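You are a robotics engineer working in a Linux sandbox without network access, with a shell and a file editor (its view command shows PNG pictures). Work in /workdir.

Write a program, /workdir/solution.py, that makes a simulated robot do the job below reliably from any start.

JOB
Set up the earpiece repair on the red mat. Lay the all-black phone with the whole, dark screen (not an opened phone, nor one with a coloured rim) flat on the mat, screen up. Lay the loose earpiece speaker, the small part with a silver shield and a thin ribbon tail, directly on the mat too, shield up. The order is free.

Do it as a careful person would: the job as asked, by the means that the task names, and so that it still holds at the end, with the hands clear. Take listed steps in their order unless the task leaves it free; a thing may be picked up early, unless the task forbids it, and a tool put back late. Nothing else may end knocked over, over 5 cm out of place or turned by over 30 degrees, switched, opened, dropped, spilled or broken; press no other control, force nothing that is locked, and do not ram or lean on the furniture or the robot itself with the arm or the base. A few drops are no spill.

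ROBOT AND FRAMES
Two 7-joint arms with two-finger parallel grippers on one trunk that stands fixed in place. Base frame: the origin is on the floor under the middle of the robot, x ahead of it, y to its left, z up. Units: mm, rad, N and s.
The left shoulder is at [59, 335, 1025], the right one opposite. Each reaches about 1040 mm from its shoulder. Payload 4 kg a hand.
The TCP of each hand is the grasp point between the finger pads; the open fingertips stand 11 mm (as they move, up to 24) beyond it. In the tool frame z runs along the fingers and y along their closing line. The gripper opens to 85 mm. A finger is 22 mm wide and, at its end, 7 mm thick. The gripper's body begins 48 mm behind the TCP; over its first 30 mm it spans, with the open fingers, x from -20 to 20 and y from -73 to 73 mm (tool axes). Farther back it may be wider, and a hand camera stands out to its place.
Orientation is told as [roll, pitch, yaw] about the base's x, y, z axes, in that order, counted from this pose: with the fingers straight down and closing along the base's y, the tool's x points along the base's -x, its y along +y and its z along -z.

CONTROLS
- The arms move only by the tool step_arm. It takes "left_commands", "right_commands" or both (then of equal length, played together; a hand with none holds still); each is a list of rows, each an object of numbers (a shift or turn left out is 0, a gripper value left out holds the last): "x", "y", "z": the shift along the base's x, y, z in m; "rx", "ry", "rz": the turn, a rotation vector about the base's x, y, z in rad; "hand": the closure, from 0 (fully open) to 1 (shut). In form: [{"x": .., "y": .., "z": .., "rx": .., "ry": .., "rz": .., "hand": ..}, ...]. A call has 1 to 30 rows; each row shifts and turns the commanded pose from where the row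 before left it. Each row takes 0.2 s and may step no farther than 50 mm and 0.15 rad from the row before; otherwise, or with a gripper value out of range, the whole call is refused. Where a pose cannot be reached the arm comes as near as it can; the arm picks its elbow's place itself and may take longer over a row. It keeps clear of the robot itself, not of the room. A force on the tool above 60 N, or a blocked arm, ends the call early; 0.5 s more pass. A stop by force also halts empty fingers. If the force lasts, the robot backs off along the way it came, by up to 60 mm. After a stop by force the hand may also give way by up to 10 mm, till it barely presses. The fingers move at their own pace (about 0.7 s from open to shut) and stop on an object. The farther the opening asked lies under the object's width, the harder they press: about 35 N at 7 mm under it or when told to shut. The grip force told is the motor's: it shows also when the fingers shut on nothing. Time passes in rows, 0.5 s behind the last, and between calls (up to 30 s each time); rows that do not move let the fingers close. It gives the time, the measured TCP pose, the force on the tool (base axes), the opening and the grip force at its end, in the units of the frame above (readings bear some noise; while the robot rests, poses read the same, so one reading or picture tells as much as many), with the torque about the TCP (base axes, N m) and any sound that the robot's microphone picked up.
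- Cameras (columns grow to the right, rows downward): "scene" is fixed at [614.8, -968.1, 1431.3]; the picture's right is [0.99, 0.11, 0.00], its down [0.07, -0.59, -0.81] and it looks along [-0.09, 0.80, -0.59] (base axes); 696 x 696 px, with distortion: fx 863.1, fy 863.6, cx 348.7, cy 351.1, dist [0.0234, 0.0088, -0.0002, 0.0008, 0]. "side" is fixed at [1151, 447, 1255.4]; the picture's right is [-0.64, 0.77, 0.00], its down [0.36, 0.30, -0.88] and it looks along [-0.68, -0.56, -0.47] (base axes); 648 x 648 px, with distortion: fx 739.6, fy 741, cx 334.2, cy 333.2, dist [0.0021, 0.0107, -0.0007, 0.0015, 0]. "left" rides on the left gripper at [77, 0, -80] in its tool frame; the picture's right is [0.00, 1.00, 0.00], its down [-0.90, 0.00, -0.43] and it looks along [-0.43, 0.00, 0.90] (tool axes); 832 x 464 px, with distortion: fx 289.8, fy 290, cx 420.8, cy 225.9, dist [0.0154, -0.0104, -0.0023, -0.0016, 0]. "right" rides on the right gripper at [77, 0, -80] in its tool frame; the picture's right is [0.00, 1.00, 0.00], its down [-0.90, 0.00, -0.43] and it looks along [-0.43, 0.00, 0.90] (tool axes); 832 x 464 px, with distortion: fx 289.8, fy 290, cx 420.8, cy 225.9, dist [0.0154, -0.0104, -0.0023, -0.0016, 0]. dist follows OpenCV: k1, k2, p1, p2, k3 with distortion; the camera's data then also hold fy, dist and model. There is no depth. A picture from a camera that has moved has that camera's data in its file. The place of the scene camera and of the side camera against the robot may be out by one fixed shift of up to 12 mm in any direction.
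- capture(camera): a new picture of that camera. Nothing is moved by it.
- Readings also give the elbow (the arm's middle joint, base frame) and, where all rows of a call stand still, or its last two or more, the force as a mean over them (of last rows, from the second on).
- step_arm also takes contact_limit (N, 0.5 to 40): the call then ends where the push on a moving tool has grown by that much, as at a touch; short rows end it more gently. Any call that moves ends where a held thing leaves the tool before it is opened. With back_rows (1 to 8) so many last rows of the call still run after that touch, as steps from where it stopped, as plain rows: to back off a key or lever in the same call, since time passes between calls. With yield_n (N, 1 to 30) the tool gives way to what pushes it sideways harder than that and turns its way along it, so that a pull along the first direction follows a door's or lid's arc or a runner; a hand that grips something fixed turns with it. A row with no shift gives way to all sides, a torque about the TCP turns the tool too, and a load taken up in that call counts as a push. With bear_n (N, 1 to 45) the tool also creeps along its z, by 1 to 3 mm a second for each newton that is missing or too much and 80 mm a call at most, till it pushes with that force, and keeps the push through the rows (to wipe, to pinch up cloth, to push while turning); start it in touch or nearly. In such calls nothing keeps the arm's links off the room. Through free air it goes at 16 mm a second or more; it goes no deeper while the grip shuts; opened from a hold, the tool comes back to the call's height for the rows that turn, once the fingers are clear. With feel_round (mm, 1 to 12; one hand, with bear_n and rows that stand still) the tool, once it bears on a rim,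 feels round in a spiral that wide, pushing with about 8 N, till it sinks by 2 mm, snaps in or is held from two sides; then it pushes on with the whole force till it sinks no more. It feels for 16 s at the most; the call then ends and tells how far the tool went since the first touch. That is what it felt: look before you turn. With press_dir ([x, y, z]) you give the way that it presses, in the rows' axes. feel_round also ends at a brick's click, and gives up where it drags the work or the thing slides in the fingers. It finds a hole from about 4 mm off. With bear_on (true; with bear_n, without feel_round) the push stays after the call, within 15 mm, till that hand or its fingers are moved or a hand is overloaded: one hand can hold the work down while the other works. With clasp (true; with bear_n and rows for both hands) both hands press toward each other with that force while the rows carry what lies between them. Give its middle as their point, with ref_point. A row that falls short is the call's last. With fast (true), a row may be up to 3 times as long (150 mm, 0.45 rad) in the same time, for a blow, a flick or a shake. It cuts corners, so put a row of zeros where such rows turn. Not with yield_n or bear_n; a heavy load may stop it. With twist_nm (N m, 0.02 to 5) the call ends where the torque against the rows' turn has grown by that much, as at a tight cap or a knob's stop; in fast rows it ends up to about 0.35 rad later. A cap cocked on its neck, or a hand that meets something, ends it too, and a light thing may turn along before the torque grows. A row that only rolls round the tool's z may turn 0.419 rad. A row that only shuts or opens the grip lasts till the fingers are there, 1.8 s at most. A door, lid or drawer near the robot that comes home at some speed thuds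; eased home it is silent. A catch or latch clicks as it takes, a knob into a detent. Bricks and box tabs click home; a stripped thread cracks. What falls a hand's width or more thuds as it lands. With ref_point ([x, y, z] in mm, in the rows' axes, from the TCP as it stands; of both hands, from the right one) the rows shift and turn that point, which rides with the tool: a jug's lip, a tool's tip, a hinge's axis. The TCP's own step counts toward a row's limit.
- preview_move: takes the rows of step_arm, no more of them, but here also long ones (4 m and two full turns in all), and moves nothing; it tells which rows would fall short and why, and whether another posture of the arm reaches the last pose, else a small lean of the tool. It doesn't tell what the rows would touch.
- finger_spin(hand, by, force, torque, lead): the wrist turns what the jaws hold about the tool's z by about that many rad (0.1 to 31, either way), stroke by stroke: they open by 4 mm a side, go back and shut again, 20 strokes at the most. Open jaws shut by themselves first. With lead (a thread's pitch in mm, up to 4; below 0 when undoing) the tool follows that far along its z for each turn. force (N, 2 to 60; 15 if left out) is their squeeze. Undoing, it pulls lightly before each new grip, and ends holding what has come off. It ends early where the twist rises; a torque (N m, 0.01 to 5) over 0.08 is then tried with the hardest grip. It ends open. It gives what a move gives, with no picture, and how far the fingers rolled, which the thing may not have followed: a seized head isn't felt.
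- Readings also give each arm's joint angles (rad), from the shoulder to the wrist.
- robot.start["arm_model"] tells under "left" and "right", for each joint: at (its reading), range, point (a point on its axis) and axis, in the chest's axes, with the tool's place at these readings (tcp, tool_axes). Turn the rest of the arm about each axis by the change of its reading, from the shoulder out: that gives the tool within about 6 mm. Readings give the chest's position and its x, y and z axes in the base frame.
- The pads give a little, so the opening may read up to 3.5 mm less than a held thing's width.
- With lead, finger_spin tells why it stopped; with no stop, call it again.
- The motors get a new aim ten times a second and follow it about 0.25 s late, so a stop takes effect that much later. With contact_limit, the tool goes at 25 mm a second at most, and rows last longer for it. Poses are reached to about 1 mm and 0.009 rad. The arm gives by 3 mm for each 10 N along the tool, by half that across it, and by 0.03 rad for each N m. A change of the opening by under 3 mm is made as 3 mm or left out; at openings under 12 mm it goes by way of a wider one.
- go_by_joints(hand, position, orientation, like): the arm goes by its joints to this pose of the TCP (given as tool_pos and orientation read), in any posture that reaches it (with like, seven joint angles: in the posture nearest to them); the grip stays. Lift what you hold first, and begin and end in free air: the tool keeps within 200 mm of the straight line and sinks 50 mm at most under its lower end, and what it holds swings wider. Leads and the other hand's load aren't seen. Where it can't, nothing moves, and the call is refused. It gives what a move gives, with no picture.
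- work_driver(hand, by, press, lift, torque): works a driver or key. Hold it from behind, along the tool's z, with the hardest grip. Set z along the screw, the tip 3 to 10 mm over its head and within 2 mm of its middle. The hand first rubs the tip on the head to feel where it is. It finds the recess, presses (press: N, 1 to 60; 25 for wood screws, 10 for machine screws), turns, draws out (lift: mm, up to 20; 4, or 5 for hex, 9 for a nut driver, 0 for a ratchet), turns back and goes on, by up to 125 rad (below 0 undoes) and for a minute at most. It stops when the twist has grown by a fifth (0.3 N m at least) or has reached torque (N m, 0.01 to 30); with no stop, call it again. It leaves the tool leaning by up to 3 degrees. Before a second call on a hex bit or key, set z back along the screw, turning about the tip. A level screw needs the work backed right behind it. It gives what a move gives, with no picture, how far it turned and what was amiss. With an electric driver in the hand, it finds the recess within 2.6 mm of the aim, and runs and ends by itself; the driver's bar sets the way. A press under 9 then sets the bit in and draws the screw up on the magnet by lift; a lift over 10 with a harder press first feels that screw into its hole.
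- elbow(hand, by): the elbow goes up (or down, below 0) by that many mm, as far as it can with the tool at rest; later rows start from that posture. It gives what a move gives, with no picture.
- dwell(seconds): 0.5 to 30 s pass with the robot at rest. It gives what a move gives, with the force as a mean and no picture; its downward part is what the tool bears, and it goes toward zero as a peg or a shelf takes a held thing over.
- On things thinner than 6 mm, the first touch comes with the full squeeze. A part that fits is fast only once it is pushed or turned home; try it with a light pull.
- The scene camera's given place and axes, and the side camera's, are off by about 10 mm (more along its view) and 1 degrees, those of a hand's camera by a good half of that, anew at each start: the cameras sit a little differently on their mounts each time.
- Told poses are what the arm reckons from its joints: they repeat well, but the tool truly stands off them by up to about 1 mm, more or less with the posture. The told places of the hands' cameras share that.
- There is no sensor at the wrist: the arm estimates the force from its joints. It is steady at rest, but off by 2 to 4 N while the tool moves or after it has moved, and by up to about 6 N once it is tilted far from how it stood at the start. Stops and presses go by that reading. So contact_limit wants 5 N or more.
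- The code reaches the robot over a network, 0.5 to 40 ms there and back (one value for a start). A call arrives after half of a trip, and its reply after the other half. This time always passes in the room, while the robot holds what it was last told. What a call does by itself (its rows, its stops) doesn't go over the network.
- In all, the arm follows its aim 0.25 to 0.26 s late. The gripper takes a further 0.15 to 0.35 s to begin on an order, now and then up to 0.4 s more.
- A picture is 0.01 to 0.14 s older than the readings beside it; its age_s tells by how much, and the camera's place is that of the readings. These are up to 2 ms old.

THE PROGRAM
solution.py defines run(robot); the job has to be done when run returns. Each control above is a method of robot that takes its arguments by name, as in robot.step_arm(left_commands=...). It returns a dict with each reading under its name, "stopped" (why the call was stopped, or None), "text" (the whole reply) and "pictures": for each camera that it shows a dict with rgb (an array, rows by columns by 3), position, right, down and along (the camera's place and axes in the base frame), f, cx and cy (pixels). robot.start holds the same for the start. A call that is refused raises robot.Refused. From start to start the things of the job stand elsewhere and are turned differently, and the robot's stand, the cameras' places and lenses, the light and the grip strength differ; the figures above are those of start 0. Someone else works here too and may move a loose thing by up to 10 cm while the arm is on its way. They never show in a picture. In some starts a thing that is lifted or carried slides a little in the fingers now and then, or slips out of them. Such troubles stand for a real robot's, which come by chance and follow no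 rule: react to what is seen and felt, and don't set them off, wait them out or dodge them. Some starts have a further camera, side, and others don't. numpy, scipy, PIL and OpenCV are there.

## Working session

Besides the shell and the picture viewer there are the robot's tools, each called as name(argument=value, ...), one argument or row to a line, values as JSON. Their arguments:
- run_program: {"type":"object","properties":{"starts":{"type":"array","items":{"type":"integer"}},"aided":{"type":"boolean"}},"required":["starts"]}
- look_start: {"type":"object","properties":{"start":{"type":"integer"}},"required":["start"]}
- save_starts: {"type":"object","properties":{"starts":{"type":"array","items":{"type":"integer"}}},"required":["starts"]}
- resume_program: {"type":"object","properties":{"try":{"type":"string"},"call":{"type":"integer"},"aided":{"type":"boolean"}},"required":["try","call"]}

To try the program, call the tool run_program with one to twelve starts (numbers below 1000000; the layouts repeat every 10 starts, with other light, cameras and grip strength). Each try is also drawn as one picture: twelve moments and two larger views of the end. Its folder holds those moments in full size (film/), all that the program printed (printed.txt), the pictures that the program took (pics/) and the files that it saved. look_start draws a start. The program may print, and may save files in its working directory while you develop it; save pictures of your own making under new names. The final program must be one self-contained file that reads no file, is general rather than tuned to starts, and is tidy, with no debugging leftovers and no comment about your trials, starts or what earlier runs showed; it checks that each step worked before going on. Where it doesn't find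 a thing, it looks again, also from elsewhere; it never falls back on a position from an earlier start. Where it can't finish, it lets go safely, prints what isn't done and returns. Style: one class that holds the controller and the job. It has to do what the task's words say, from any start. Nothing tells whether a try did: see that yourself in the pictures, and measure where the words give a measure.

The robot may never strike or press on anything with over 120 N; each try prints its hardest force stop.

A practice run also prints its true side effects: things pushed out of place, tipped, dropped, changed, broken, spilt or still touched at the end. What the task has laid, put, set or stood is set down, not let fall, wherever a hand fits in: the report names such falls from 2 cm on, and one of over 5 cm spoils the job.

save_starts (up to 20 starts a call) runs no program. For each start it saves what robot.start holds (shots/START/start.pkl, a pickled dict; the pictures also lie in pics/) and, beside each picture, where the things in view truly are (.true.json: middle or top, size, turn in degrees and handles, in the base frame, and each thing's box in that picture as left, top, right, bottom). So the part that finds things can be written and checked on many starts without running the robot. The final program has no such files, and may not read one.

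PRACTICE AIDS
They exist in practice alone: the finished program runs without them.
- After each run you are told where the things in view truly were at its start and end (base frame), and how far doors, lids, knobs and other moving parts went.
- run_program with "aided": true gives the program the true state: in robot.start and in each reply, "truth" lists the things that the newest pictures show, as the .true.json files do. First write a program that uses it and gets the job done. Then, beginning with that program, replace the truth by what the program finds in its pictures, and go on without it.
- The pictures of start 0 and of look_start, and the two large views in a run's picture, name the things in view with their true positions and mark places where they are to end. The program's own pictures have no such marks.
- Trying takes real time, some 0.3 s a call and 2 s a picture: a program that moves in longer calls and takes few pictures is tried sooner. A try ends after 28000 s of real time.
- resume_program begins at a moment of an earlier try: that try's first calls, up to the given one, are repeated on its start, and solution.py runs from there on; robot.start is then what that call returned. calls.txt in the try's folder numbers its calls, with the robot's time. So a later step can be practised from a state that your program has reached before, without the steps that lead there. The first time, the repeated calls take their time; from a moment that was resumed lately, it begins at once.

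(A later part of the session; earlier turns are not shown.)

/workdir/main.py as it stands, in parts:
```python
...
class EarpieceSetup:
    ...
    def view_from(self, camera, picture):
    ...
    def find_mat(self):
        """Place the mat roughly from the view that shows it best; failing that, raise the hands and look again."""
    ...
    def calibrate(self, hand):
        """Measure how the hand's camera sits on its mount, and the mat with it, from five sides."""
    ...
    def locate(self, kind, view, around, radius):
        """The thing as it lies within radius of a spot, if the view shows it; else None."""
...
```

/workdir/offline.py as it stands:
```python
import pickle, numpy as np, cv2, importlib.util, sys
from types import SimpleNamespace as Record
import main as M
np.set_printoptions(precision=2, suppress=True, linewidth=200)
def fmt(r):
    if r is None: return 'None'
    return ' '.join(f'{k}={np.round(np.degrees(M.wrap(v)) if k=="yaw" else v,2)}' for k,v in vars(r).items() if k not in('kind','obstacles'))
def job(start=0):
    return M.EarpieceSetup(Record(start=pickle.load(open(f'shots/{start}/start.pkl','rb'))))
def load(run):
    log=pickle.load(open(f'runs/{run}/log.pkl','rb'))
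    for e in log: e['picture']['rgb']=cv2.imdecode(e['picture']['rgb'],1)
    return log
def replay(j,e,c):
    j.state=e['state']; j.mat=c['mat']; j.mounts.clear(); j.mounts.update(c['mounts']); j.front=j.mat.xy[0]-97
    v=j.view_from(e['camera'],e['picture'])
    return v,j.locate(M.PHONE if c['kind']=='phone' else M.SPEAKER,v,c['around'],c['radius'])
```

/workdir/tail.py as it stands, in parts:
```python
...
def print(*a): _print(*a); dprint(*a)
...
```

run_program(
  starts=[120,231,342,453,564,675,786,897,908,1019],
)

```text
start 120: the program ran to its end; ended at 153 s after 80 calls; force stops 0; side effects: none; picture: runs/012_start120/film.png
truly, at the start (base frame, mm): black phone middle [740.0, -210.0, 753.0], turned 0.0 degrees; red silicone mat middle [749.0, 15.0, 751.0], turned -92.0 degrees; shielded earpiece speaker middle [677.0, 195.0, 752.0], turned -160.0 degrees; black phone display middle [740.0, -210.0, 757.0], turned 0.0 degrees; small glue cap middle [725.0, -371.0, 751.0], turned -90.0 degrees; black phone side button middle [776.0, -182.0, 753.0], slid to -0.0 (shut 0.0, open 1.0); squeezed glue tube middle [798.0, -406.0, 757.0], turned -90.0 degrees
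truly, at the end (base frame, mm): black phone middle [753.0, -24.0, 755.0], turned -91.0 degrees; red silicone mat middle [749.0, 14.0, 751.0], turned -92.0 degrees; shielded earpiece speaker middle [749.0, 61.0, 754.0], turned 178.0 degrees; small glue cap middle [725.0, -371.0, 751.0], turned -90.0 degrees; denim rag middle [715.0, 538.0, 762.0], its own corners [[626.0, 636.0, 740.0], [655.0, 422.0, 752.0], [801.0, 440.0, 767.0], [770.0, 655.0, 767.0]], 100% lying open; squeezed glue tube middle [798.0, -406.0, 757.0], turned -90.0 degrees; black work pad middle [832.0, 502.0, 758.0], turned -90.0 degrees; teal opening lever middle [869.0, -406.0, 756.0], turned -3.0 degrees; teal card holder middle [874.0, -386.0, 757.0], turned -93.0 degrees; right white box middle [892.0, -368.0, 778.0], turned -93.0 degrees; pink pick middle [892.0, -380.0, 761.0], turned -28.0 degrees
truly, parts that move: black phone side button slides from 0 (shut) to 1 (open) mm: -0 at the start, -0 to -0 on the way, -0 at the end; grey pliers arm turns from 0 (shut) to 6 (open) degrees: -0 at the start, -0 to -0 on the way, -0 at the end; red capped screwdriver swivel turns from 0 (shut) to 360 (open) degrees: 0 at the start, 0 to 0 on the way, 0 at the end
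Done: the phone and the speaker lie on the mat.

start 231: the program ran to its end; ended at 182 s after 94 calls; force stops 0; side effects: none; picture: runs/012_start231/film.png
truly, at the start (base frame, mm): black phone middle [690.0, -210.0, 753.0], turned 0.0 degrees; red silicone mat middle [699.0, 15.0, 751.0], turned -92.0 degrees; shielded earpiece speaker middle [682.0, 226.0, 752.0], turned 140.0 degrees; black phone display middle [690.0, -210.0, 757.0], turned 0.0 degrees; black phone side button middle [726.0, -182.0, 753.0], slid to -0.0 (shut 0.0, open 1.0); small glue cap middle [675.0, -371.0, 751.0], turned -90.0 degrees; squeezed glue tube middle [748.0, -406.0, 757.0], turned -90.0 degrees; small bracket middle [822.0, -115.0, 757.0], turned -145.0 degrees; grey display backplate middle [837.0, -100.0, 756.0], turned -97.0 degrees; screw tray middle [838.0, -103.0, 755.0], turned -98.0 degrees; small bracket middle [835.0, -71.0, 757.0], turned -105.0 degrees; small bracket middle [846.0, -95.0, 757.0], turned -95.0 degrees; removed phone display middle [874.0, -331.0, 807.0], turned -128.0 degrees; right white box middle [842.0, -368.0, 778.0], turned -93.0 degrees; small bracket middle [844.0, -73.0, 757.0], turned -35.0 degrees; speaker grille middle [867.0, -140.0, 756.0], turned -98.0 degrees
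truly, at the end (base frame, mm): black phone middle [698.0, -4.0, 755.0], turned -2.0 degrees; red silicone mat middle [699.0, 15.0, 751.0], turned -92.0 degrees; shielded earpiece speaker middle [706.0, 98.0, 754.0], turned 179.0 degrees; small glue cap middle [675.0, -371.0, 751.0], turned -90.0 degrees; denim rag middle [665.0, 538.0, 762.0], its own corners [[576.0, 636.0, 740.0], [605.0, 422.0, 752.0], [751.0, 440.0, 767.0], [720.0, 655.0, 767.0]], 100% lying open; squeezed glue tube middle [748.0, -406.0, 757.0], turned -90.0 degrees; black work pad middle [782.0, 502.0, 758.0], turned -90.0 degrees; teal opening lever middle [819.0, -406.0, 756.0], turned -3.0 degrees; teal card holder middle [824.0, -386.0, 757.0], turned -93.0 degrees; right white box middle [842.0, -368.0, 778.0], turned -93.0 degrees; pink pick middle [842.0, -380.0, 761.0], turned -28.0 degrees; removed phone display middle [874.0, -331.0, 807.0], turned -128.0 degrees; purple pick case middle [862.0, -392.0, 758.0], turned -93.0 degrees; opened phone middle [873.0, 347.0, 770.0], turned -105.0 degrees
truly, parts that move: black phone side button slides from 0 (shut) to 1 (open) mm: -0 at the start, -0 to -0 on the way, -0 at the end; grey pliers arm turns from 0 (shut) to 6 (open) degrees: -0 at the start, -0 to -0 on the way, -0 at the end; red capped screwdriver swivel turns from 0 (shut) to 360 (open) degrees: 0 at the start, 0 to 0 on the way, 0 at the end
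Setback: the phone is not seen squarely between the fingers
Done: the phone and the speaker lie on the mat.

start 342: the program ran to its end; ended at 153 s after 80 calls; force stops 0; side effects: none; picture: runs/012_start342/film.png
truly, at the start (base frame, mm): black phone middle [790.0, -210.0, 753.0], turned 0.0 degrees; red silicone mat middle [799.0, 15.0, 751.0], turned -92.0 degrees; shielded earpiece speaker middle [721.0, 202.0, 752.0], turned -115.0 degrees; small glue cap middle [775.0, -371.0, 751.0], turned -90.0 degrees; black phone display middle [790.0, -210.0, 757.0], turned 0.0 degrees; black phone side button middle [826.0, -182.0, 753.0], slid to -0.0 (shut 0.0, open 1.0); denim rag middle [765.0, 538.0, 762.0], its own corners [[676.0, 636.0, 740.0], [705.0, 422.0, 752.0], [851.0, 440.0, 767.0], [820.0, 655.0, 767.0]], 100% lying open; squeezed glue tube middle [848.0, -406.0, 757.0], turned -90.0 degrees; black work pad middle [882.0, 502.0, 758.0], turned -90.0 degrees
truly, at the end (base frame, mm): black phone middle [796.0, -22.0, 755.0], turned -92.0 degrees; red silicone mat middle [799.0, 15.0, 751.0], turned -92.0 degrees; shielded earpiece speaker middle [800.0, 60.0, 754.0], turned 178.0 degrees; small glue cap middle [775.0, -371.0, 751.0], turned -90.0 degrees; denim rag middle [765.0, 538.0, 762.0], its own corners [[676.0, 636.0, 740.0], [705.0, 422.0, 752.0], [851.0, 440.0, 767.0], [820.0, 655.0, 767.0]], 100% lying open; squeezed glue tube middle [848.0, -406.0, 757.0], turned -90.0 degrees; black work pad middle [882.0, 502.0, 758.0], turned -90.0 degrees
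truly, parts that move: black phone side button slides from 0 (shut) to 1 (open) mm: -0 at the start, -0 to -0 on the way, -0 at the end; grey pliers arm turns from 0 (shut) to 6 (open) degrees: -0 at the start, -0 to -0 on the way, -0 at the end; red capped screwdriver swivel turns from 0 (shut) to 360 (open) degrees: 0 at the start, 0 to 0 on the way, 0 at the end
Done: the phone and the speaker lie on the mat.

start 453: the program ran to its end; ended at 156 s after 81 calls; force stops 0; side effects: none; picture: runs/012_start453/film.png
truly, at the start (base frame, mm): black phone middle [790.0, -210.0, 753.0], turned 0.0 degrees; red silicone mat middle [799.0, 15.0, 751.0], turned -92.0 degrees; shielded earpiece speaker middle [789.0, 241.0, 752.0], turned -19.0 degrees; black phone display middle [790.0, -210.0, 757.0], turned 0.0 degrees; denim rag middle [765.0, 538.0, 762.0], its own corners [[676.0, 636.0, 740.0], [705.0, 422.0, 752.0], [851.0, 440.0, 767.0], [820.0, 655.0, 767.0]], 100% lying open; small glue cap middle [775.0, -371.0, 751.0], turned -90.0 degrees; black phone side button middle [826.0, -182.0, 753.0], slid to -0.0 (shut 0.0, open 1.0); squeezed glue tube middle [848.0, -406.0, 757.0], turned -90.0 degrees; black work pad middle [882.0, 502.0, 758.0], turned -90.0 degrees
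truly, at the end (base frame, mm): black phone middle [798.0, -22.0, 755.0], turned -92.0 degrees; red silicone mat middle [799.0, 15.0, 751.0], turned -92.0 degrees; shielded earpiece speaker middle [795.0, 68.0, 754.0], turned -1.0 degrees; small glue cap middle [775.0, -371.0, 751.0], turned -90.0 degrees; denim rag middle [765.0, 538.0, 762.0], its own corners [[676.0, 636.0, 740.0], [705.0, 422.0, 752.0], [851.0, 440.0, 767.0], [820.0, 655.0, 767.0]], 100% lying open; squeezed glue tube middle [848.0, -406.0, 757.0], turned -90.0 degrees; black work pad middle [882.0, 502.0, 758.0], turned -90.0 degrees
truly, parts that move: black phone side button slides from 0 (shut) to 1 (open) mm: -0 at the start, -0 to -0 on the way, -0 at the end; grey pliers arm turns from 0 (shut) to 6 (open) degrees: -0 at the start, -0 to -0 on the way, -0 at the end; red capped screwdriver swivel turns from 0 (shut) to 360 (open) degrees: 0 at the start, 0 to 0 on the way, 0 at the end
Done: the phone and the speaker lie on the mat.

start 564: the program ran to its end; ended at 155 s after 81 calls; force stops 0; side effects: none; picture: runs/012_start564/film.png
truly, at the start (base frame, mm): black phone middle [740.0, -210.0, 753.0], turned 0.0 degrees; red silicone mat middle [749.0, 15.0, 751.0], turned -92.0 degrees; shielded earpiece speaker middle [715.0, 185.0, 752.0], turned 82.0 degrees; denim rag middle [715.0, 538.0, 762.0], its own corners [[626.0, 636.0, 740.0], [655.0, 422.0, 752.0], [801.0, 440.0, 767.0], [770.0, 655.0, 767.0]], 100% lying open
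truly, at the end (base frame, mm): black phone middle [751.0, -25.0, 755.0], turned -91.0 degrees; red silicone mat middle [749.0, 15.0, 751.0], turned -92.0 degrees; shielded earpiece speaker middle [750.0, 59.0, 754.0], turned 177.0 degrees; small glue cap middle [725.0, -371.0, 751.0], turned -90.0 degrees; denim rag middle [715.0, 538.0, 762.0], its own corners [[626.0, 636.0, 740.0], [655.0, 422.0, 752.0], [801.0, 440.0, 767.0], [770.0, 655.0, 767.0]], 100% lying open; squeezed glue tube middle [798.0, -406.0, 757.0], turned -90.0 degrees; black work pad middle [832.0, 502.0, 758.0], turned -90.0 degrees; brass wool ball middle [864.0, -361.0, 760.0], turned -90.0 degrees; teal opening lever middle [869.0, -406.0, 756.0], turned -3.0 degrees; teal card holder middle [874.0, -386.0, 757.0], turned -93.0 degrees; right white box middle [892.0, -368.0, 778.0], turned -93.0 degrees; pink pick middle [892.0, -380.0, 761.0], turned -28.0 degrees
truly, parts that move: black phone side button slides from 0 (shut) to 1 (open) mm: -0 at the start, -0 to -0 on the way, -0 at the end; grey pliers arm turns from 0 (shut) to 6 (open) degrees: -0 at the start, -0 to -0 on the way, -0 at the end; red capped screwdriver swivel turns from 0 (shut) to 360 (open) degrees: 0 at the start, 0 to 0 on the way, 0 at the end
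Done: the phone and the speaker lie on the mat.

start 675: the program ran to its end; ended at 152 s after 80 calls; force stops 0; side effects: none; picture: runs/012_start675/film.png
truly, at the start (base frame, mm): black phone middle [690.0, -210.0, 753.0], turned 0.0 degrees; red silicone mat middle [699.0, 15.0, 751.0], turned -92.0 degrees; shielded earpiece speaker middle [660.0, 179.0, 752.0], turned 9.0 degrees; black phone display middle [690.0, -210.0, 757.0], turned 0.0 degrees; black phone side button middle [726.0, -182.0, 753.0], slid to -0.0 (shut 0.0, open 1.0); small glue cap middle [675.0, -371.0, 751.0], turned -90.0 degrees; left foam tray middle [848.0, 201.0, 755.0], turned -89.0 degrees; squeezed glue tube middle [748.0, -406.0, 757.0], turned -90.0 degrees; small bracket middle [822.0, -115.0, 757.0], turned -145.0 degrees; cotton swab middle [855.0, 38.0, 757.0], turned -101.0 degrees; pink film strip middle [873.0, 125.0, 753.0], turned -88.0 degrees; grey display backplate middle [837.0, -100.0, 756.0], turned -97.0 degrees; screw tray middle [838.0, -103.0, 755.0], turned -98.0 degrees; small bracket middle [835.0, -71.0, 757.0], turned -105.0 degrees; small bracket middle [846.0, -95.0, 757.0], turned -95.0 degrees; small bracket middle [834.0, -60.0, 757.0], turned -140.0 degrees
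truly, at the end (base frame, mm): black phone middle [698.0, -9.0, 755.0], turned -2.0 degrees; red silicone mat middle [699.0, 15.0, 751.0], turned -92.0 degrees; shielded earpiece speaker middle [703.0, 105.0, 754.0], turned -1.0 degrees; small glue cap middle [675.0, -371.0, 751.0], turned -90.0 degrees; denim rag middle [665.0, 538.0, 762.0], its own corners [[576.0, 636.0, 740.0], [605.0, 422.0, 752.0], [751.0, 440.0, 767.0], [720.0, 655.0, 767.0]], 100% lying open; squeezed glue tube middle [748.0, -406.0, 757.0], turned -90.0 degrees; black work pad middle [782.0, 502.0, 758.0], turned -90.0 degrees; teal opening lever middle [819.0, -406.0, 756.0], turned -3.0 degrees; teal card holder middle [824.0, -386.0, 757.0], turned -93.0 degrees; right white box middle [842.0, -368.0, 778.0], turned -93.0 degrees; pink pick middle [842.0, -380.0, 761.0], turned -28.0 degrees; removed phone display middle [874.0, -331.0, 807.0], turned -128.0 degrees; purple pick case middle [862.0, -392.0, 758.0], turned -93.0 degrees; opened phone middle [873.0, 347.0, 770.0], turned -105.0 degrees; blue test board middle [873.0, -506.0, 757.0], turned -44.0 degrees
truly, parts that move: black phone side button slides from 0 (shut) to 1 (open) mm: -0 at the start, -0 to -0 on the way, -0 at the end; grey pliers arm turns from 0 (shut) to 6 (open) degrees: -0 at the start, -0 to -0 on the way, -0 at the end; red capped screwdriver swivel turns from 0 (shut) to 360 (open) degrees: 0 at the start, 0 to 0 on the way, 0 at the end
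Done: the phone and the speaker lie on the mat.

start 786: the program ran to its end; ended at 187 s after 98 calls; force stops 0; side effects: none; picture: runs/012_start786/film.png
truly, at the start (base frame, mm): black phone middle [790.0, -210.0, 753.0], turned 0.0 degrees; red silicone mat middle [799.0, 14.0, 751.0], turned -92.0 degrees; shielded earpiece speaker middle [726.0, 208.0, 752.0], turned -37.0 degrees; black phone display middle [790.0, -210.0, 757.0], turned 0.0 degrees; small glue cap middle [775.0, -371.0, 751.0], turned -90.0 degrees; black phone side button middle [826.0, -182.0, 753.0], slid to -0.0 (shut 0.0, open 1.0); denim rag middle [765.0, 538.0, 762.0], its own corners [[676.0, 636.0, 740.0], [705.0, 422.0, 752.0], [851.0, 440.0, 767.0], [820.0, 655.0, 767.0]], 100% lying open; squeezed glue tube middle [848.0, -406.0, 757.0], turned -90.0 degrees; black work pad middle [882.0, 502.0, 758.0], turned -91.0 degrees; small bracket middle [922.0, -115.0, 757.0], turned -145.0 degrees
truly, at the end (base frame, mm): black phone middle [799.0, -24.0, 755.0], turned -92.0 degrees; red silicone mat middle [799.0, 14.0, 751.0], turned -92.0 degrees; shielded earpiece speaker middle [804.0, 62.0, 754.0], turned -3.0 degrees; small glue cap middle [775.0, -371.0, 751.0], turned -90.0 degrees; denim rag middle [765.0, 538.0, 762.0], its own corners [[676.0, 636.0, 740.0], [705.0, 422.0, 752.0], [851.0, 440.0, 767.0], [820.0, 655.0, 767.0]], 100% lying open; squeezed glue tube middle [848.0, -406.0, 757.0], turned -90.0 degrees; black work pad middle [882.0, 502.0, 758.0], turned -91.0 degrees
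truly, parts that move: black phone side button slides from 0 (shut) to 1 (open) mm: -0 at the start, -0 to -0 on the way, -0 at the end; red capped screwdriver swivel turns from 0 (shut) to 360 (open) degrees: 0 at the start, 0 to 0 on the way, 0 at the end
Setback: stopped in row 4 (left hand): the held thing left the tool; the commanded pose is now the measured one
Done: the phone and the speaker lie on the mat.

start 897: the program ran to its end; ended at 160 s after 85 calls; force stops 0; side effects: none; picture: runs/012_start897/film.png
truly, at the start (base frame, mm): black phone middle [790.0, -210.0, 753.0], turned 0.0 degrees; red silicone mat middle [799.0, 14.0, 751.0], turned -92.0 degrees; shielded earpiece speaker middle [743.0, 208.0, 752.0], turned -43.0 degrees; black phone display middle [790.0, -210.0, 757.0], turned 0.0 degrees; black phone side button middle [826.0, -182.0, 753.0], slid to -0.0 (shut 0.0, open 1.0); small glue cap middle [775.0, -371.0, 751.0], turned -90.0 degrees
truly, at the end (base frame, mm): black phone middle [799.0, -23.0, 755.0], turned -92.0 degrees; red silicone mat middle [799.0, 14.0, 751.0], turned -92.0 degrees; shielded earpiece speaker middle [795.0, 68.0, 754.0], turned -2.0 degrees; small glue cap middle [775.0, -371.0, 751.0], turned -90.0 degrees; denim rag middle [765.0, 538.0, 762.0], its own corners [[676.0, 636.0, 740.0], [705.0, 422.0, 752.0], [851.0, 440.0, 767.0], [820.0, 655.0, 767.0]], 100% lying open; squeezed glue tube middle [848.0, -406.0, 757.0], turned -90.0 degrees; black work pad middle [882.0, 502.0, 758.0], turned -91.0 degrees
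truly, parts that move: black phone side button slides from 0 (shut) to 1 (open) mm: -0 at the start, -0 to -0 on the way, -0 at the end; grey pliers arm turns from 0 (shut) to 6 (open) degrees: -0 at the start, -0 to -0 on the way, -0 at the end; red capped screwdriver swivel turns from 0 (shut) to 360 (open) degrees: 0 at the start, 0 to 0 on the way, 0 at the end
Done: the phone and the speaker lie on the mat.

start 908: the program ran to its end; ended at 152 s after 80 calls; force stops 0; side effects: none; picture: runs/012_start908/film.png
truly, at the start (base frame, mm): black phone middle [690.0, -210.0, 753.0], turned 0.0 degrees; red silicone mat middle [699.0, 14.0, 751.0], turned -92.0 degrees; shielded earpiece speaker middle [625.0, 197.0, 752.0], turned -1.0 degrees; black phone display middle [690.0, -210.0, 757.0], turned 0.0 degrees; black phone side button middle [726.0, -182.0, 753.0], slid to -0.0 (shut 0.0, open 1.0); small glue cap middle [675.0, -371.0, 751.0], turned -90.0 degrees; squeezed glue tube middle [748.0, -406.0, 757.0], turned -90.0 degrees; denim rag middle [665.0, 538.0, 762.0], its own corners [[576.0, 636.0, 740.0], [605.0, 422.0, 752.0], [751.0, 440.0, 767.0], [720.0, 655.0, 767.0]], 100% lying open; small bracket middle [822.0, -115.0, 757.0], turned -145.0 degrees; left foam tray middle [848.0, 201.0, 755.0], turned -89.0 degrees; grey display backplate middle [837.0, -100.0, 756.0], turned -97.0 degrees; screw tray middle [838.0, -103.0, 755.0], turned -98.0 degrees; removed phone display middle [874.0, -331.0, 807.0], turned -128.0 degrees
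truly, at the end (base frame, mm): black phone middle [697.0, -10.0, 755.0], turned -2.0 degrees; red silicone mat middle [699.0, 14.0, 751.0], turned -92.0 degrees; shielded earpiece speaker middle [701.0, 103.0, 754.0], turned -1.0 degrees; small glue cap middle [675.0, -371.0, 751.0], turned -90.0 degrees; denim rag middle [665.0, 538.0, 762.0], its own corners [[576.0, 636.0, 740.0], [605.0, 422.0, 752.0], [751.0, 440.0, 767.0], [720.0, 655.0, 767.0]], 100% lying open; squeezed glue tube middle [748.0, -406.0, 757.0], turned -90.0 degrees; black work pad middle [782.0, 502.0, 758.0], turned -91.0 degrees; teal opening lever middle [819.0, -406.0, 756.0], turned -3.0 degrees; teal card holder middle [824.0, -386.0, 757.0], turned -93.0 degrees; right white box middle [842.0, -369.0, 778.0], turned -93.0 degrees; pink pick middle [842.0, -380.0, 761.0], turned -28.0 degrees; removed phone display middle [874.0, -331.0, 807.0], turned -128.0 degrees; purple pick case middle [862.0, -392.0, 758.0], turned -93.0 degrees; opened phone middle [873.0, 347.0, 770.0], turned -105.0 degrees; blue test board middle [873.0, -506.0, 757.0], turned -45.0 degrees
truly, parts that move: black phone side button slides from 0 (shut) to 1 (open) mm: -0 at the start, -0 to -0 on the way, -0 at the end; grey pliers arm turns from 0 (shut) to 6 (open) degrees: -0 at the start, -0 to -0 on the way, -0 at the end; red capped screwdriver swivel turns from 0 (shut) to 360 (open) degrees: 0 at the start, 0 to 0 on the way, 0 at the end
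Done: the phone and the speaker lie on the mat.

start 1019: the program ran to its end; ended at 154 s after 80 calls; force stops 0; side effects: none; picture: runs/012_start1019/film.png
truly, at the start (base frame, mm): black phone middle [740.0, -260.0, 753.0], turned 0.0 degrees; red silicone mat middle [749.0, -35.0, 751.0], turned -92.0 degrees; shielded earpiece speaker middle [752.0, 184.0, 752.0], turned -14.0 degrees; denim rag middle [715.0, 488.0, 762.0], its own corners [[626.0, 586.0, 740.0], [655.0, 372.0, 752.0], [801.0, 390.0, 767.0], [770.0, 605.0, 767.0]], 100% lying open
truly, at the end (base frame, mm): black phone middle [734.0, -58.0, 755.0], turned -2.0 degrees; red silicone mat middle [749.0, -35.0, 751.0], turned -92.0 degrees; shielded earpiece speaker middle [752.0, 52.0, 754.0], turned -2.0 degrees; denim rag middle [715.0, 488.0, 762.0], its own corners [[626.0, 586.0, 740.0], [655.0, 372.0, 752.0], [801.0, 390.0, 767.0], [770.0, 605.0, 767.0]], 100% lying open; small glue cap middle [725.0, -421.0, 751.0], turned -90.0 degrees; squeezed glue tube middle [798.0, -456.0, 757.0], turned -90.0 degrees; black work pad middle [832.0, 452.0, 758.0], turned -90.0 degrees; brass wool ball middle [864.0, -411.0, 760.0], turned -90.0 degrees; teal card holder middle [874.0, -436.0, 757.0], turned -93.0 degrees; teal opening lever middle [869.0, -456.0, 756.0], turned -3.0 degrees; right white box middle [892.0, -418.0, 778.0], turned -93.0 degrees; pink pick middle [892.0, -430.0, 761.0], turned -28.0 degrees
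truly, parts that move: grey pliers arm turns from 0 (shut) to 6 (open) degrees: -0 at the start, -0 to -0 on the way, -0 at the end; black phone side button slides from 0 (shut) to 1 (open) mm: -0 at the start, -0 to -0 on the way, -0 at the end; red capped screwdriver swivel turns from 0 (shut) to 360 (open) degrees: 0 at the start, 0 to 0 on the way, 0 at the end
Done: the phone and the speaker lie on the mat.
```

```bash
cd /workdir && ls runs/012_start231 runs/012_start231/film runs/012_start231/pics | head -70; cat mont.py; grep -n "left the tool\|dwell" runs/012_start786/calls.txt | tail -12 | cut -c1-200
```

```text
runs/012_start231:
calls.txt
film
film.png
pics
printed.txt
solution.py

runs/012_start231/film:
00_0s.png
01_16s.png
02_33s.png
03_47s.png
04_65s.png
05_80s.png
06_101s.png
07_113s.png
08_127s.png
09_148s.png
10_169s.png
11_182s.png

runs/012_start231/pics:
000_left.json
000_left.png
000_right.json
000_right.png
000_scene.json
000_scene.png
000_side.json
000_side.png
007_left.json
007_left.png
011_left.json
011_left.png
014_left.json
014_left.png
018_left.json
018_left.png
021_left.json
021_left.png
026_right.json
026_right.png
030_right.json
030_right.png
033_right.json
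033_right.png
037_right.json
037_right.png
040_right.json
040_right.png
044_right.json
044_right.png
048_right.json
048_right.png
051_right.json
051_right.png
058_right.json
058_right.png
064_right.json
064_right.png
068_right.json
068_right.png
071_right.json
071_right.png
088_right.json
088_right.png
093_left.json
093_left.png
097_left.json
import sys
from PIL import Image, ImageDraw
def mont(files,out,cols=2,w=832):
    ims=[Image.open(f).convert('RGB') if isinstance(f,str) else Image.fromarray(f) for f in files]
    h=int(w*ims[0].size[1]/ims[0].size[0])
    W=Image.new('RGB',(cols*w,h*((len(ims)+cols-1)//cols)))
    for i,im in enumerate(ims):
        im=im.resize((w,h),Image.LANCZOS)
        if isinstance(files[i],str): ImageDraw.Draw(im).text((3,3),'/'.join(files[i].split('/')[-3::2]),fill=(0,255,0))
        W.paste(im,((i%cols)*w,(i//cols)*h))
    W.save(out)
if __name__=='__main__':
    mont(sys.argv[4:],sys.argv[1],int(sys.argv[2]),int(sys.argv[3]))
35:35 67.8 s dwell
38:38 75.7 s dwell
41:41 79.2 s dwell
46:46 87.2 s dwell
57:57 106.1 s dwell
61:61 117.0 s dwell
64:64 121.9 s dwell
69:69 131.3 s dwell
77:77 142.3 s dwell
80:80 148.8 s dwell
83:83 154.7 s dwell
96:96 179.7 s dwell
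```

View /workdir/runs/012_start786/film.png

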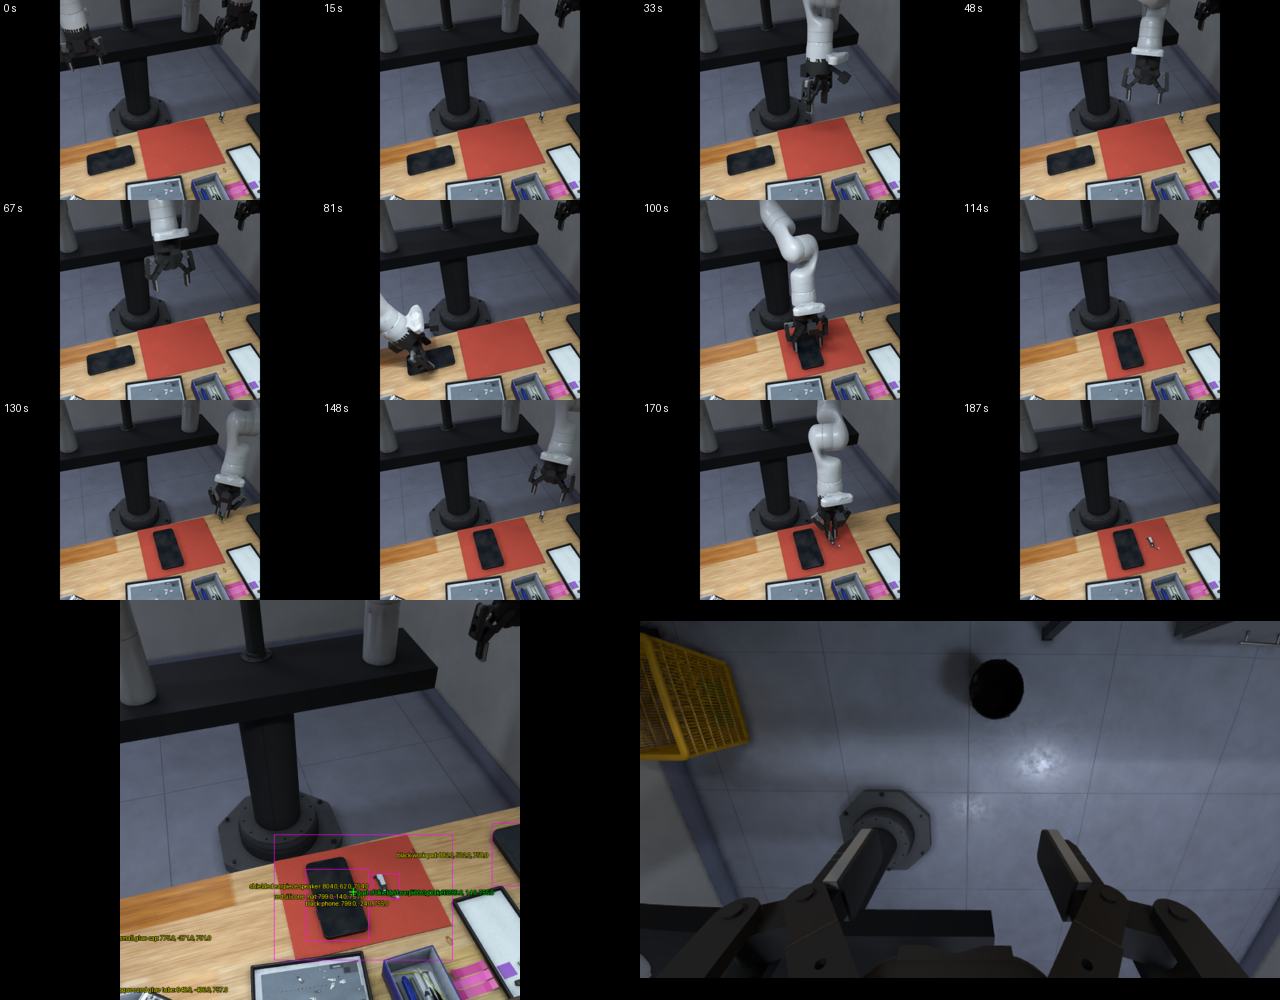

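```bash
cd /workdir && cat > ends.py <<'EOF'
import sys,glob
from PIL import Image, ImageDraw
fs=[sorted(glob.glob(r+'/pics/*.png'))[-1] for r in sys.argv[1:]]
cols=4; w,h=400,320
W=Image.new('RGB',(cols*w,h*((len(fs)+cols-1)//cols)))
for i,f in enumerate(fs):
    im=Image.open(f).convert('RGB').crop((270,50,570,290)).resize((w,h),Image.LANCZOS)
    ImageDraw.Draw(im).text((3,3),f.split('/')[1],fill=(0,255,0)); W.paste(im,((i%cols)*w,(i//cols)*h))
W.save('/tmp/ends.png')
EOF
python ends.py runs/012_*; python mont.py /tmp/a.png 2 832 runs/012_start231/pics/051_right.png runs/012_start231/pics/058_right.png runs/012_start231/pics/064_right.png runs/012_start231/pics/071_right.png
```

```text
(no output)
```

View /tmp/ends.png

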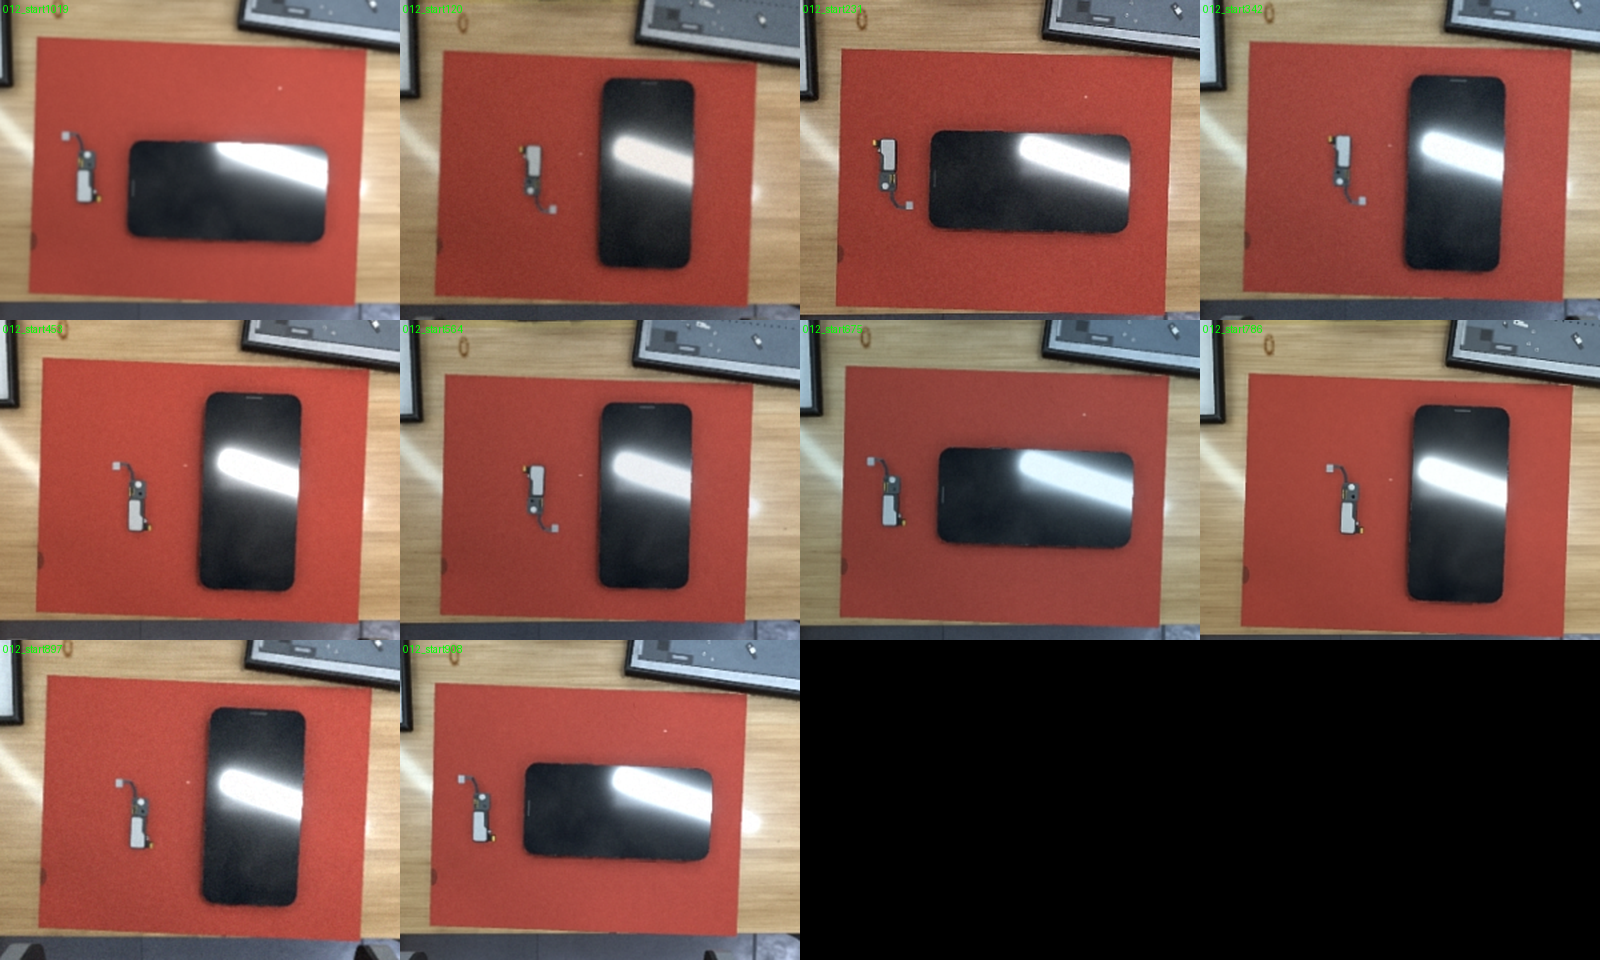

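View /tmp/a.png

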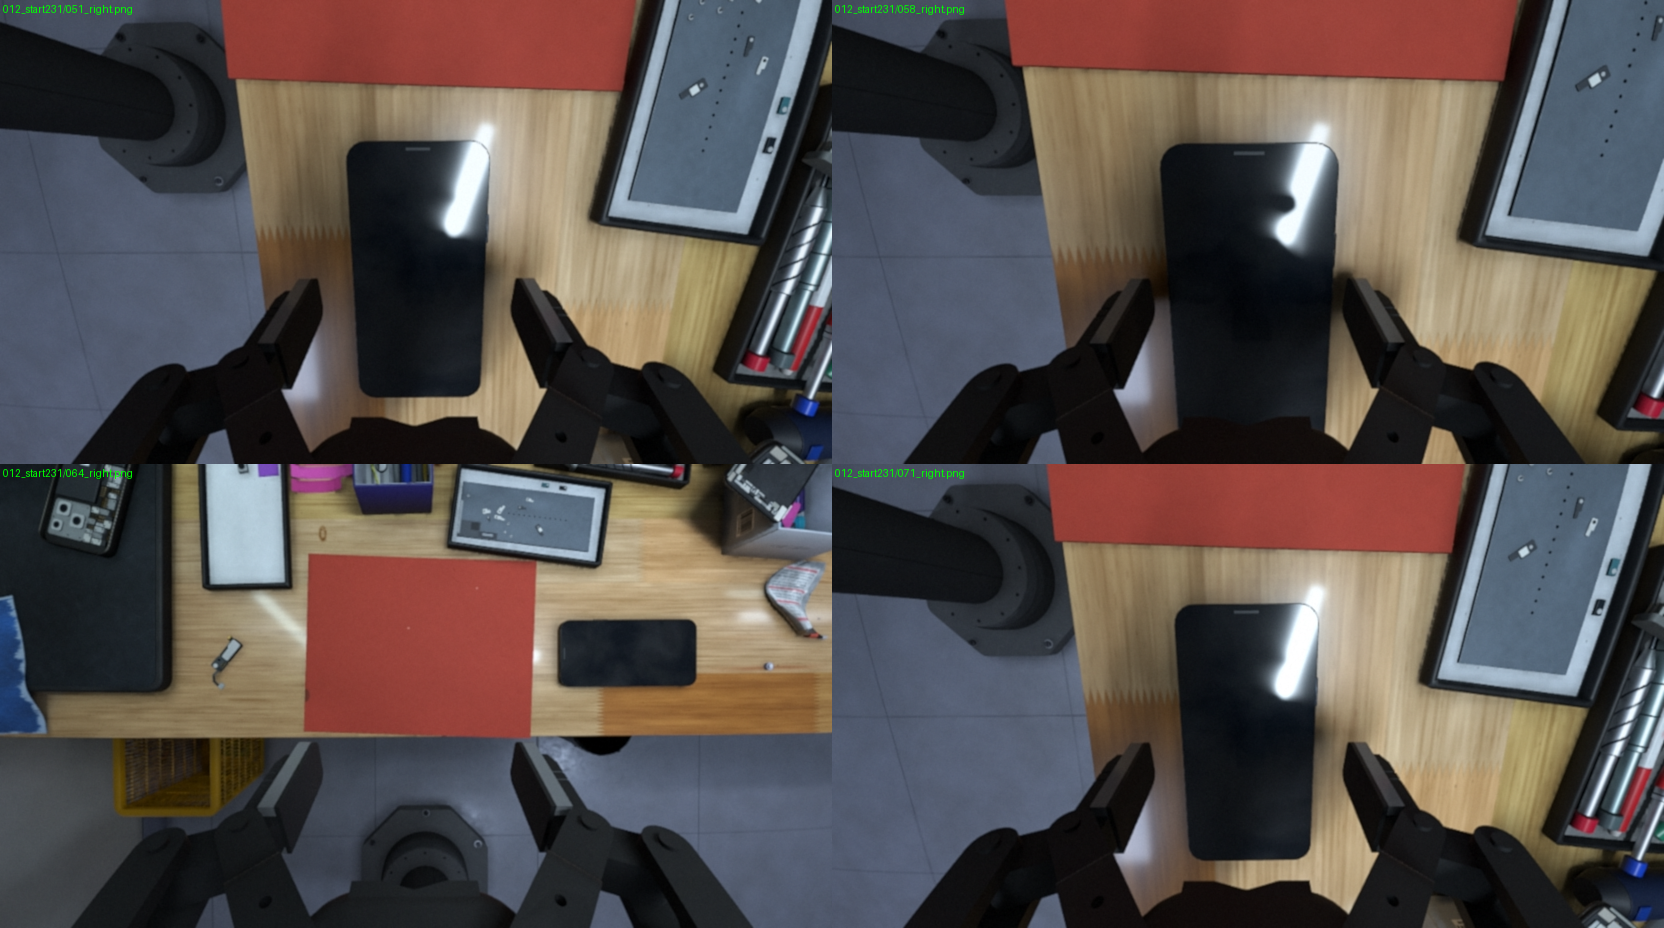

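```bash
cd /workdir && cat runs/012_start231/pics/058_right.json | tr -d '\n ' | cut -c1-600; echo; cat > rep.py <<'EOF'
"""replay a clean run's pictures: calibrations, then locate in chosen pictures"""
from offline import *
import json,glob,os
from PIL import Image
from scipy.spatial.transform import Rotation as R
def pic(f):
    d=json.load(open(f[:-4]+'.json')); d['rgb']=np.array(Image.open(f).convert('RGB')); return d
def view(j,f,opening=85):
    p=pic(f); cam=f.split('_')[-1][:-4]
    if cam in M.HANDS:
        C=np.c_[p['right'],p['down'],p['along']]; a=np.arctan2(.43,.9); a=np.radians(25.6)
        T=np.c_[[0,1,0],[-np.cos(a),0,-np.sin(a)],[-np.sin(a),0,np.cos(a)]]
        ax=C@T.T; pos=np.array(p['position'])-ax@[77,0,-80]
        j.state=dict(j.state); j.state[cam+'_tool_pos']=pos; j.state[cam+'_orientation']=R.from_matrix(ax*[-1,1,-1]).as_euler('xyz'); j.state[cam+'_width']=opening
    return j.view_from(cam,p)
def setup(run):
    fs=[f for f in sorted(glob.glob(f'runs/{run}/pics/*.png'))]
    j=job(); j.robot.start=dict(j.robot.start,pictures={f.split('_')[-1][:-4]:pic(f) for f in fs if '/000_' in f}); j.find_mat()
    it=iter([f for f in fs if '/000_' not in f]); j.look_at=lambda *a,**k:view(j,next(it))
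    for h in('left','right'): j.calibrate(h)
    j.front=j.mat.xy[0]-97
    return j,list(it)
if __name__=='__main__':
    j,fs=setup(sys.argv[1]); print(fmt(j.mat)); j.note=lambda v,t:print('     ',fmt(t))
    kind=M.PHONE if sys.argv[2]=='phone' else M.SPEAKER
    for a in sys.argv[3:]:
        n,r,*o=a.split(':'); f=[f for f in fs if os.path.basename(f).startswith(n)][0]
        t=j.locate(kind,view(j,f,float(o[0]) if o else 85),j.seen[kind.name].xy if kind.name in j.seen else j.mat.xy,float(r)); print(a,fmt(t))
        if t: j.seen[kind.name]=t
EOF
python rep.py 012_start231 phone 048:420 051:130 058:15 | cut -c1-200
```

```text
{"position":[690.2,-147.9,862.2],"right":[1.0,-0.0065,-0.0058],"down":[-0.0052,-0.98,0.1989],"along":[-0.0069,-0.1988,-0.98],"f":289.8,"cx":420.8,"cy":225.9,"fy":290.0,"dist":[0.0154,-0.0104,-0.0023,-0.0016,0],"model":"radial","age_s":0.043}

xy=[698.68  15.8 ] z=749.19 yaw=87.63 size=[241.72 188.3 ]
      xy=[ 689.59 -206.59] yaw=89.47 score=0.93 size=[141.94  68.76] ends=[15 15] sides=[26 33] dark=0.9 plain=0.91 tinted=0.0
      xy=[ 689.91 -185.54] yaw=89.21 score=0.65 size=[147.    68.99] ends=[ 0 13] sides=[21 28] dark=0.73 plain=0.9 tinted=0.13
      xy=[ 856.57 -148.21] yaw=-4.37 score=0.29 size=[145.82  74.3 ] ends=[9 2] sides=[9 8] dark=0.3 plain=0.56 tinted=0.12
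      xy=[ 689.29 -238.21] yaw=89.44 score=0.58 size=[147.    68.71] ends=[0 0] sides=[25 25] dark=0.75 plain=0.91 tinted=0.22
      xy=[ 840.79 -112.3 ] yaw=82.14 score=0.97 size=[147.    72.24] ends=[15  0] sides=[32 28] dark=0.12 plain=0.65 tinted=0.0
048:420 xy=[ 689.59 -206.59] yaw=89.47 score=0.93 size=[141.94  68.76] ends=[15 15] sides=[26 33] dark=0.9 plain=0.91 tinted=0.0
      xy=[ 689.7  -209.99] yaw=89.52 score=0.95 size=[147.    68.27] ends=[ 0 14] sides=[31 32] dark=0.9 plain=0.9 tinted=0.03
      xy=[ 690.06 -174.6 ] yaw=89.39 score=0.5 size=[147.    68.45] ends=[0 0] sides=[23 25] dark=0.66 plain=0.87 tinted=0.21
      xy=[ 689.49 -234.59] yaw=89.51 score=0.73 size=[147.    68.27] ends=[0 0] sides=[26 26] dark=0.93 plain=0.91 tinted=0.03
      xy=[ 567.97 -138.59] yaw=90.59 score=0.38 size=[147.    72.01] ends=[0 0] sides=[24  0] dark=0.51 plain=0.97 tinted=0.0
      xy=[ 689.7  -209.99] yaw=89.52 score=0.95 size=[147.    68.27] ends=[ 0 14] sides=[31 32] dark=0.9 plain=0.9 tinted=0.03
051:130 xy=[ 689.7  -209.99] yaw=89.52 score=0.95 size=[147.    68.27] ends=[ 0 14] sides=[31 32] dark=0.9 plain=0.9 tinted=0.03
      xy=[ 689.92 -186.77] yaw=89.63 score=0.81 size=[147.    67.79] ends=[ 0 10] sides=[27 27] dark=0.77 plain=0.88 tinted=0.12
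      xy=[ 689.78 -209.77] yaw=89.68 score=0.97 size=[147.    67.81] ends=[ 0 13] sides=[26 26] dark=0.91 plain=0.91 tinted=0.0
      xy=[ 690.09 -155.63] yaw=89.67 score=0.49 size=[147.    67.94] ends=[0 0] sides=[20 20] dark=0.57 plain=0.86 tinted=0.32
      xy=[ 730.21 -150.56] yaw=-2.21 score=0.3 size=[146.96  71.99] ends=[10  0] sides=[ 0 18] dark=0.28 plain=0.73 tinted=0.0
      xy=[ 689.57 -209.79] yaw=89.29 score=0.93 size=[147.02  68.23] ends=[ 0 13] sides=[26 23] dark=0.92 plain=0.9 tinted=0.0
      xy=[ 689.78 -209.78] yaw=89.68 score=0.97 size=[147.    67.81] ends=[ 0 13] sides=[26 26] dark=0.91 plain=0.91 tinted=0.0
058:15 xy=[ 689.78 -209.77] yaw=89.68 score=0.97 size=[147.    67.81] ends=[ 0 13] sides=[26 26] dark=0.91 plain=0.91 tinted=0.0
```

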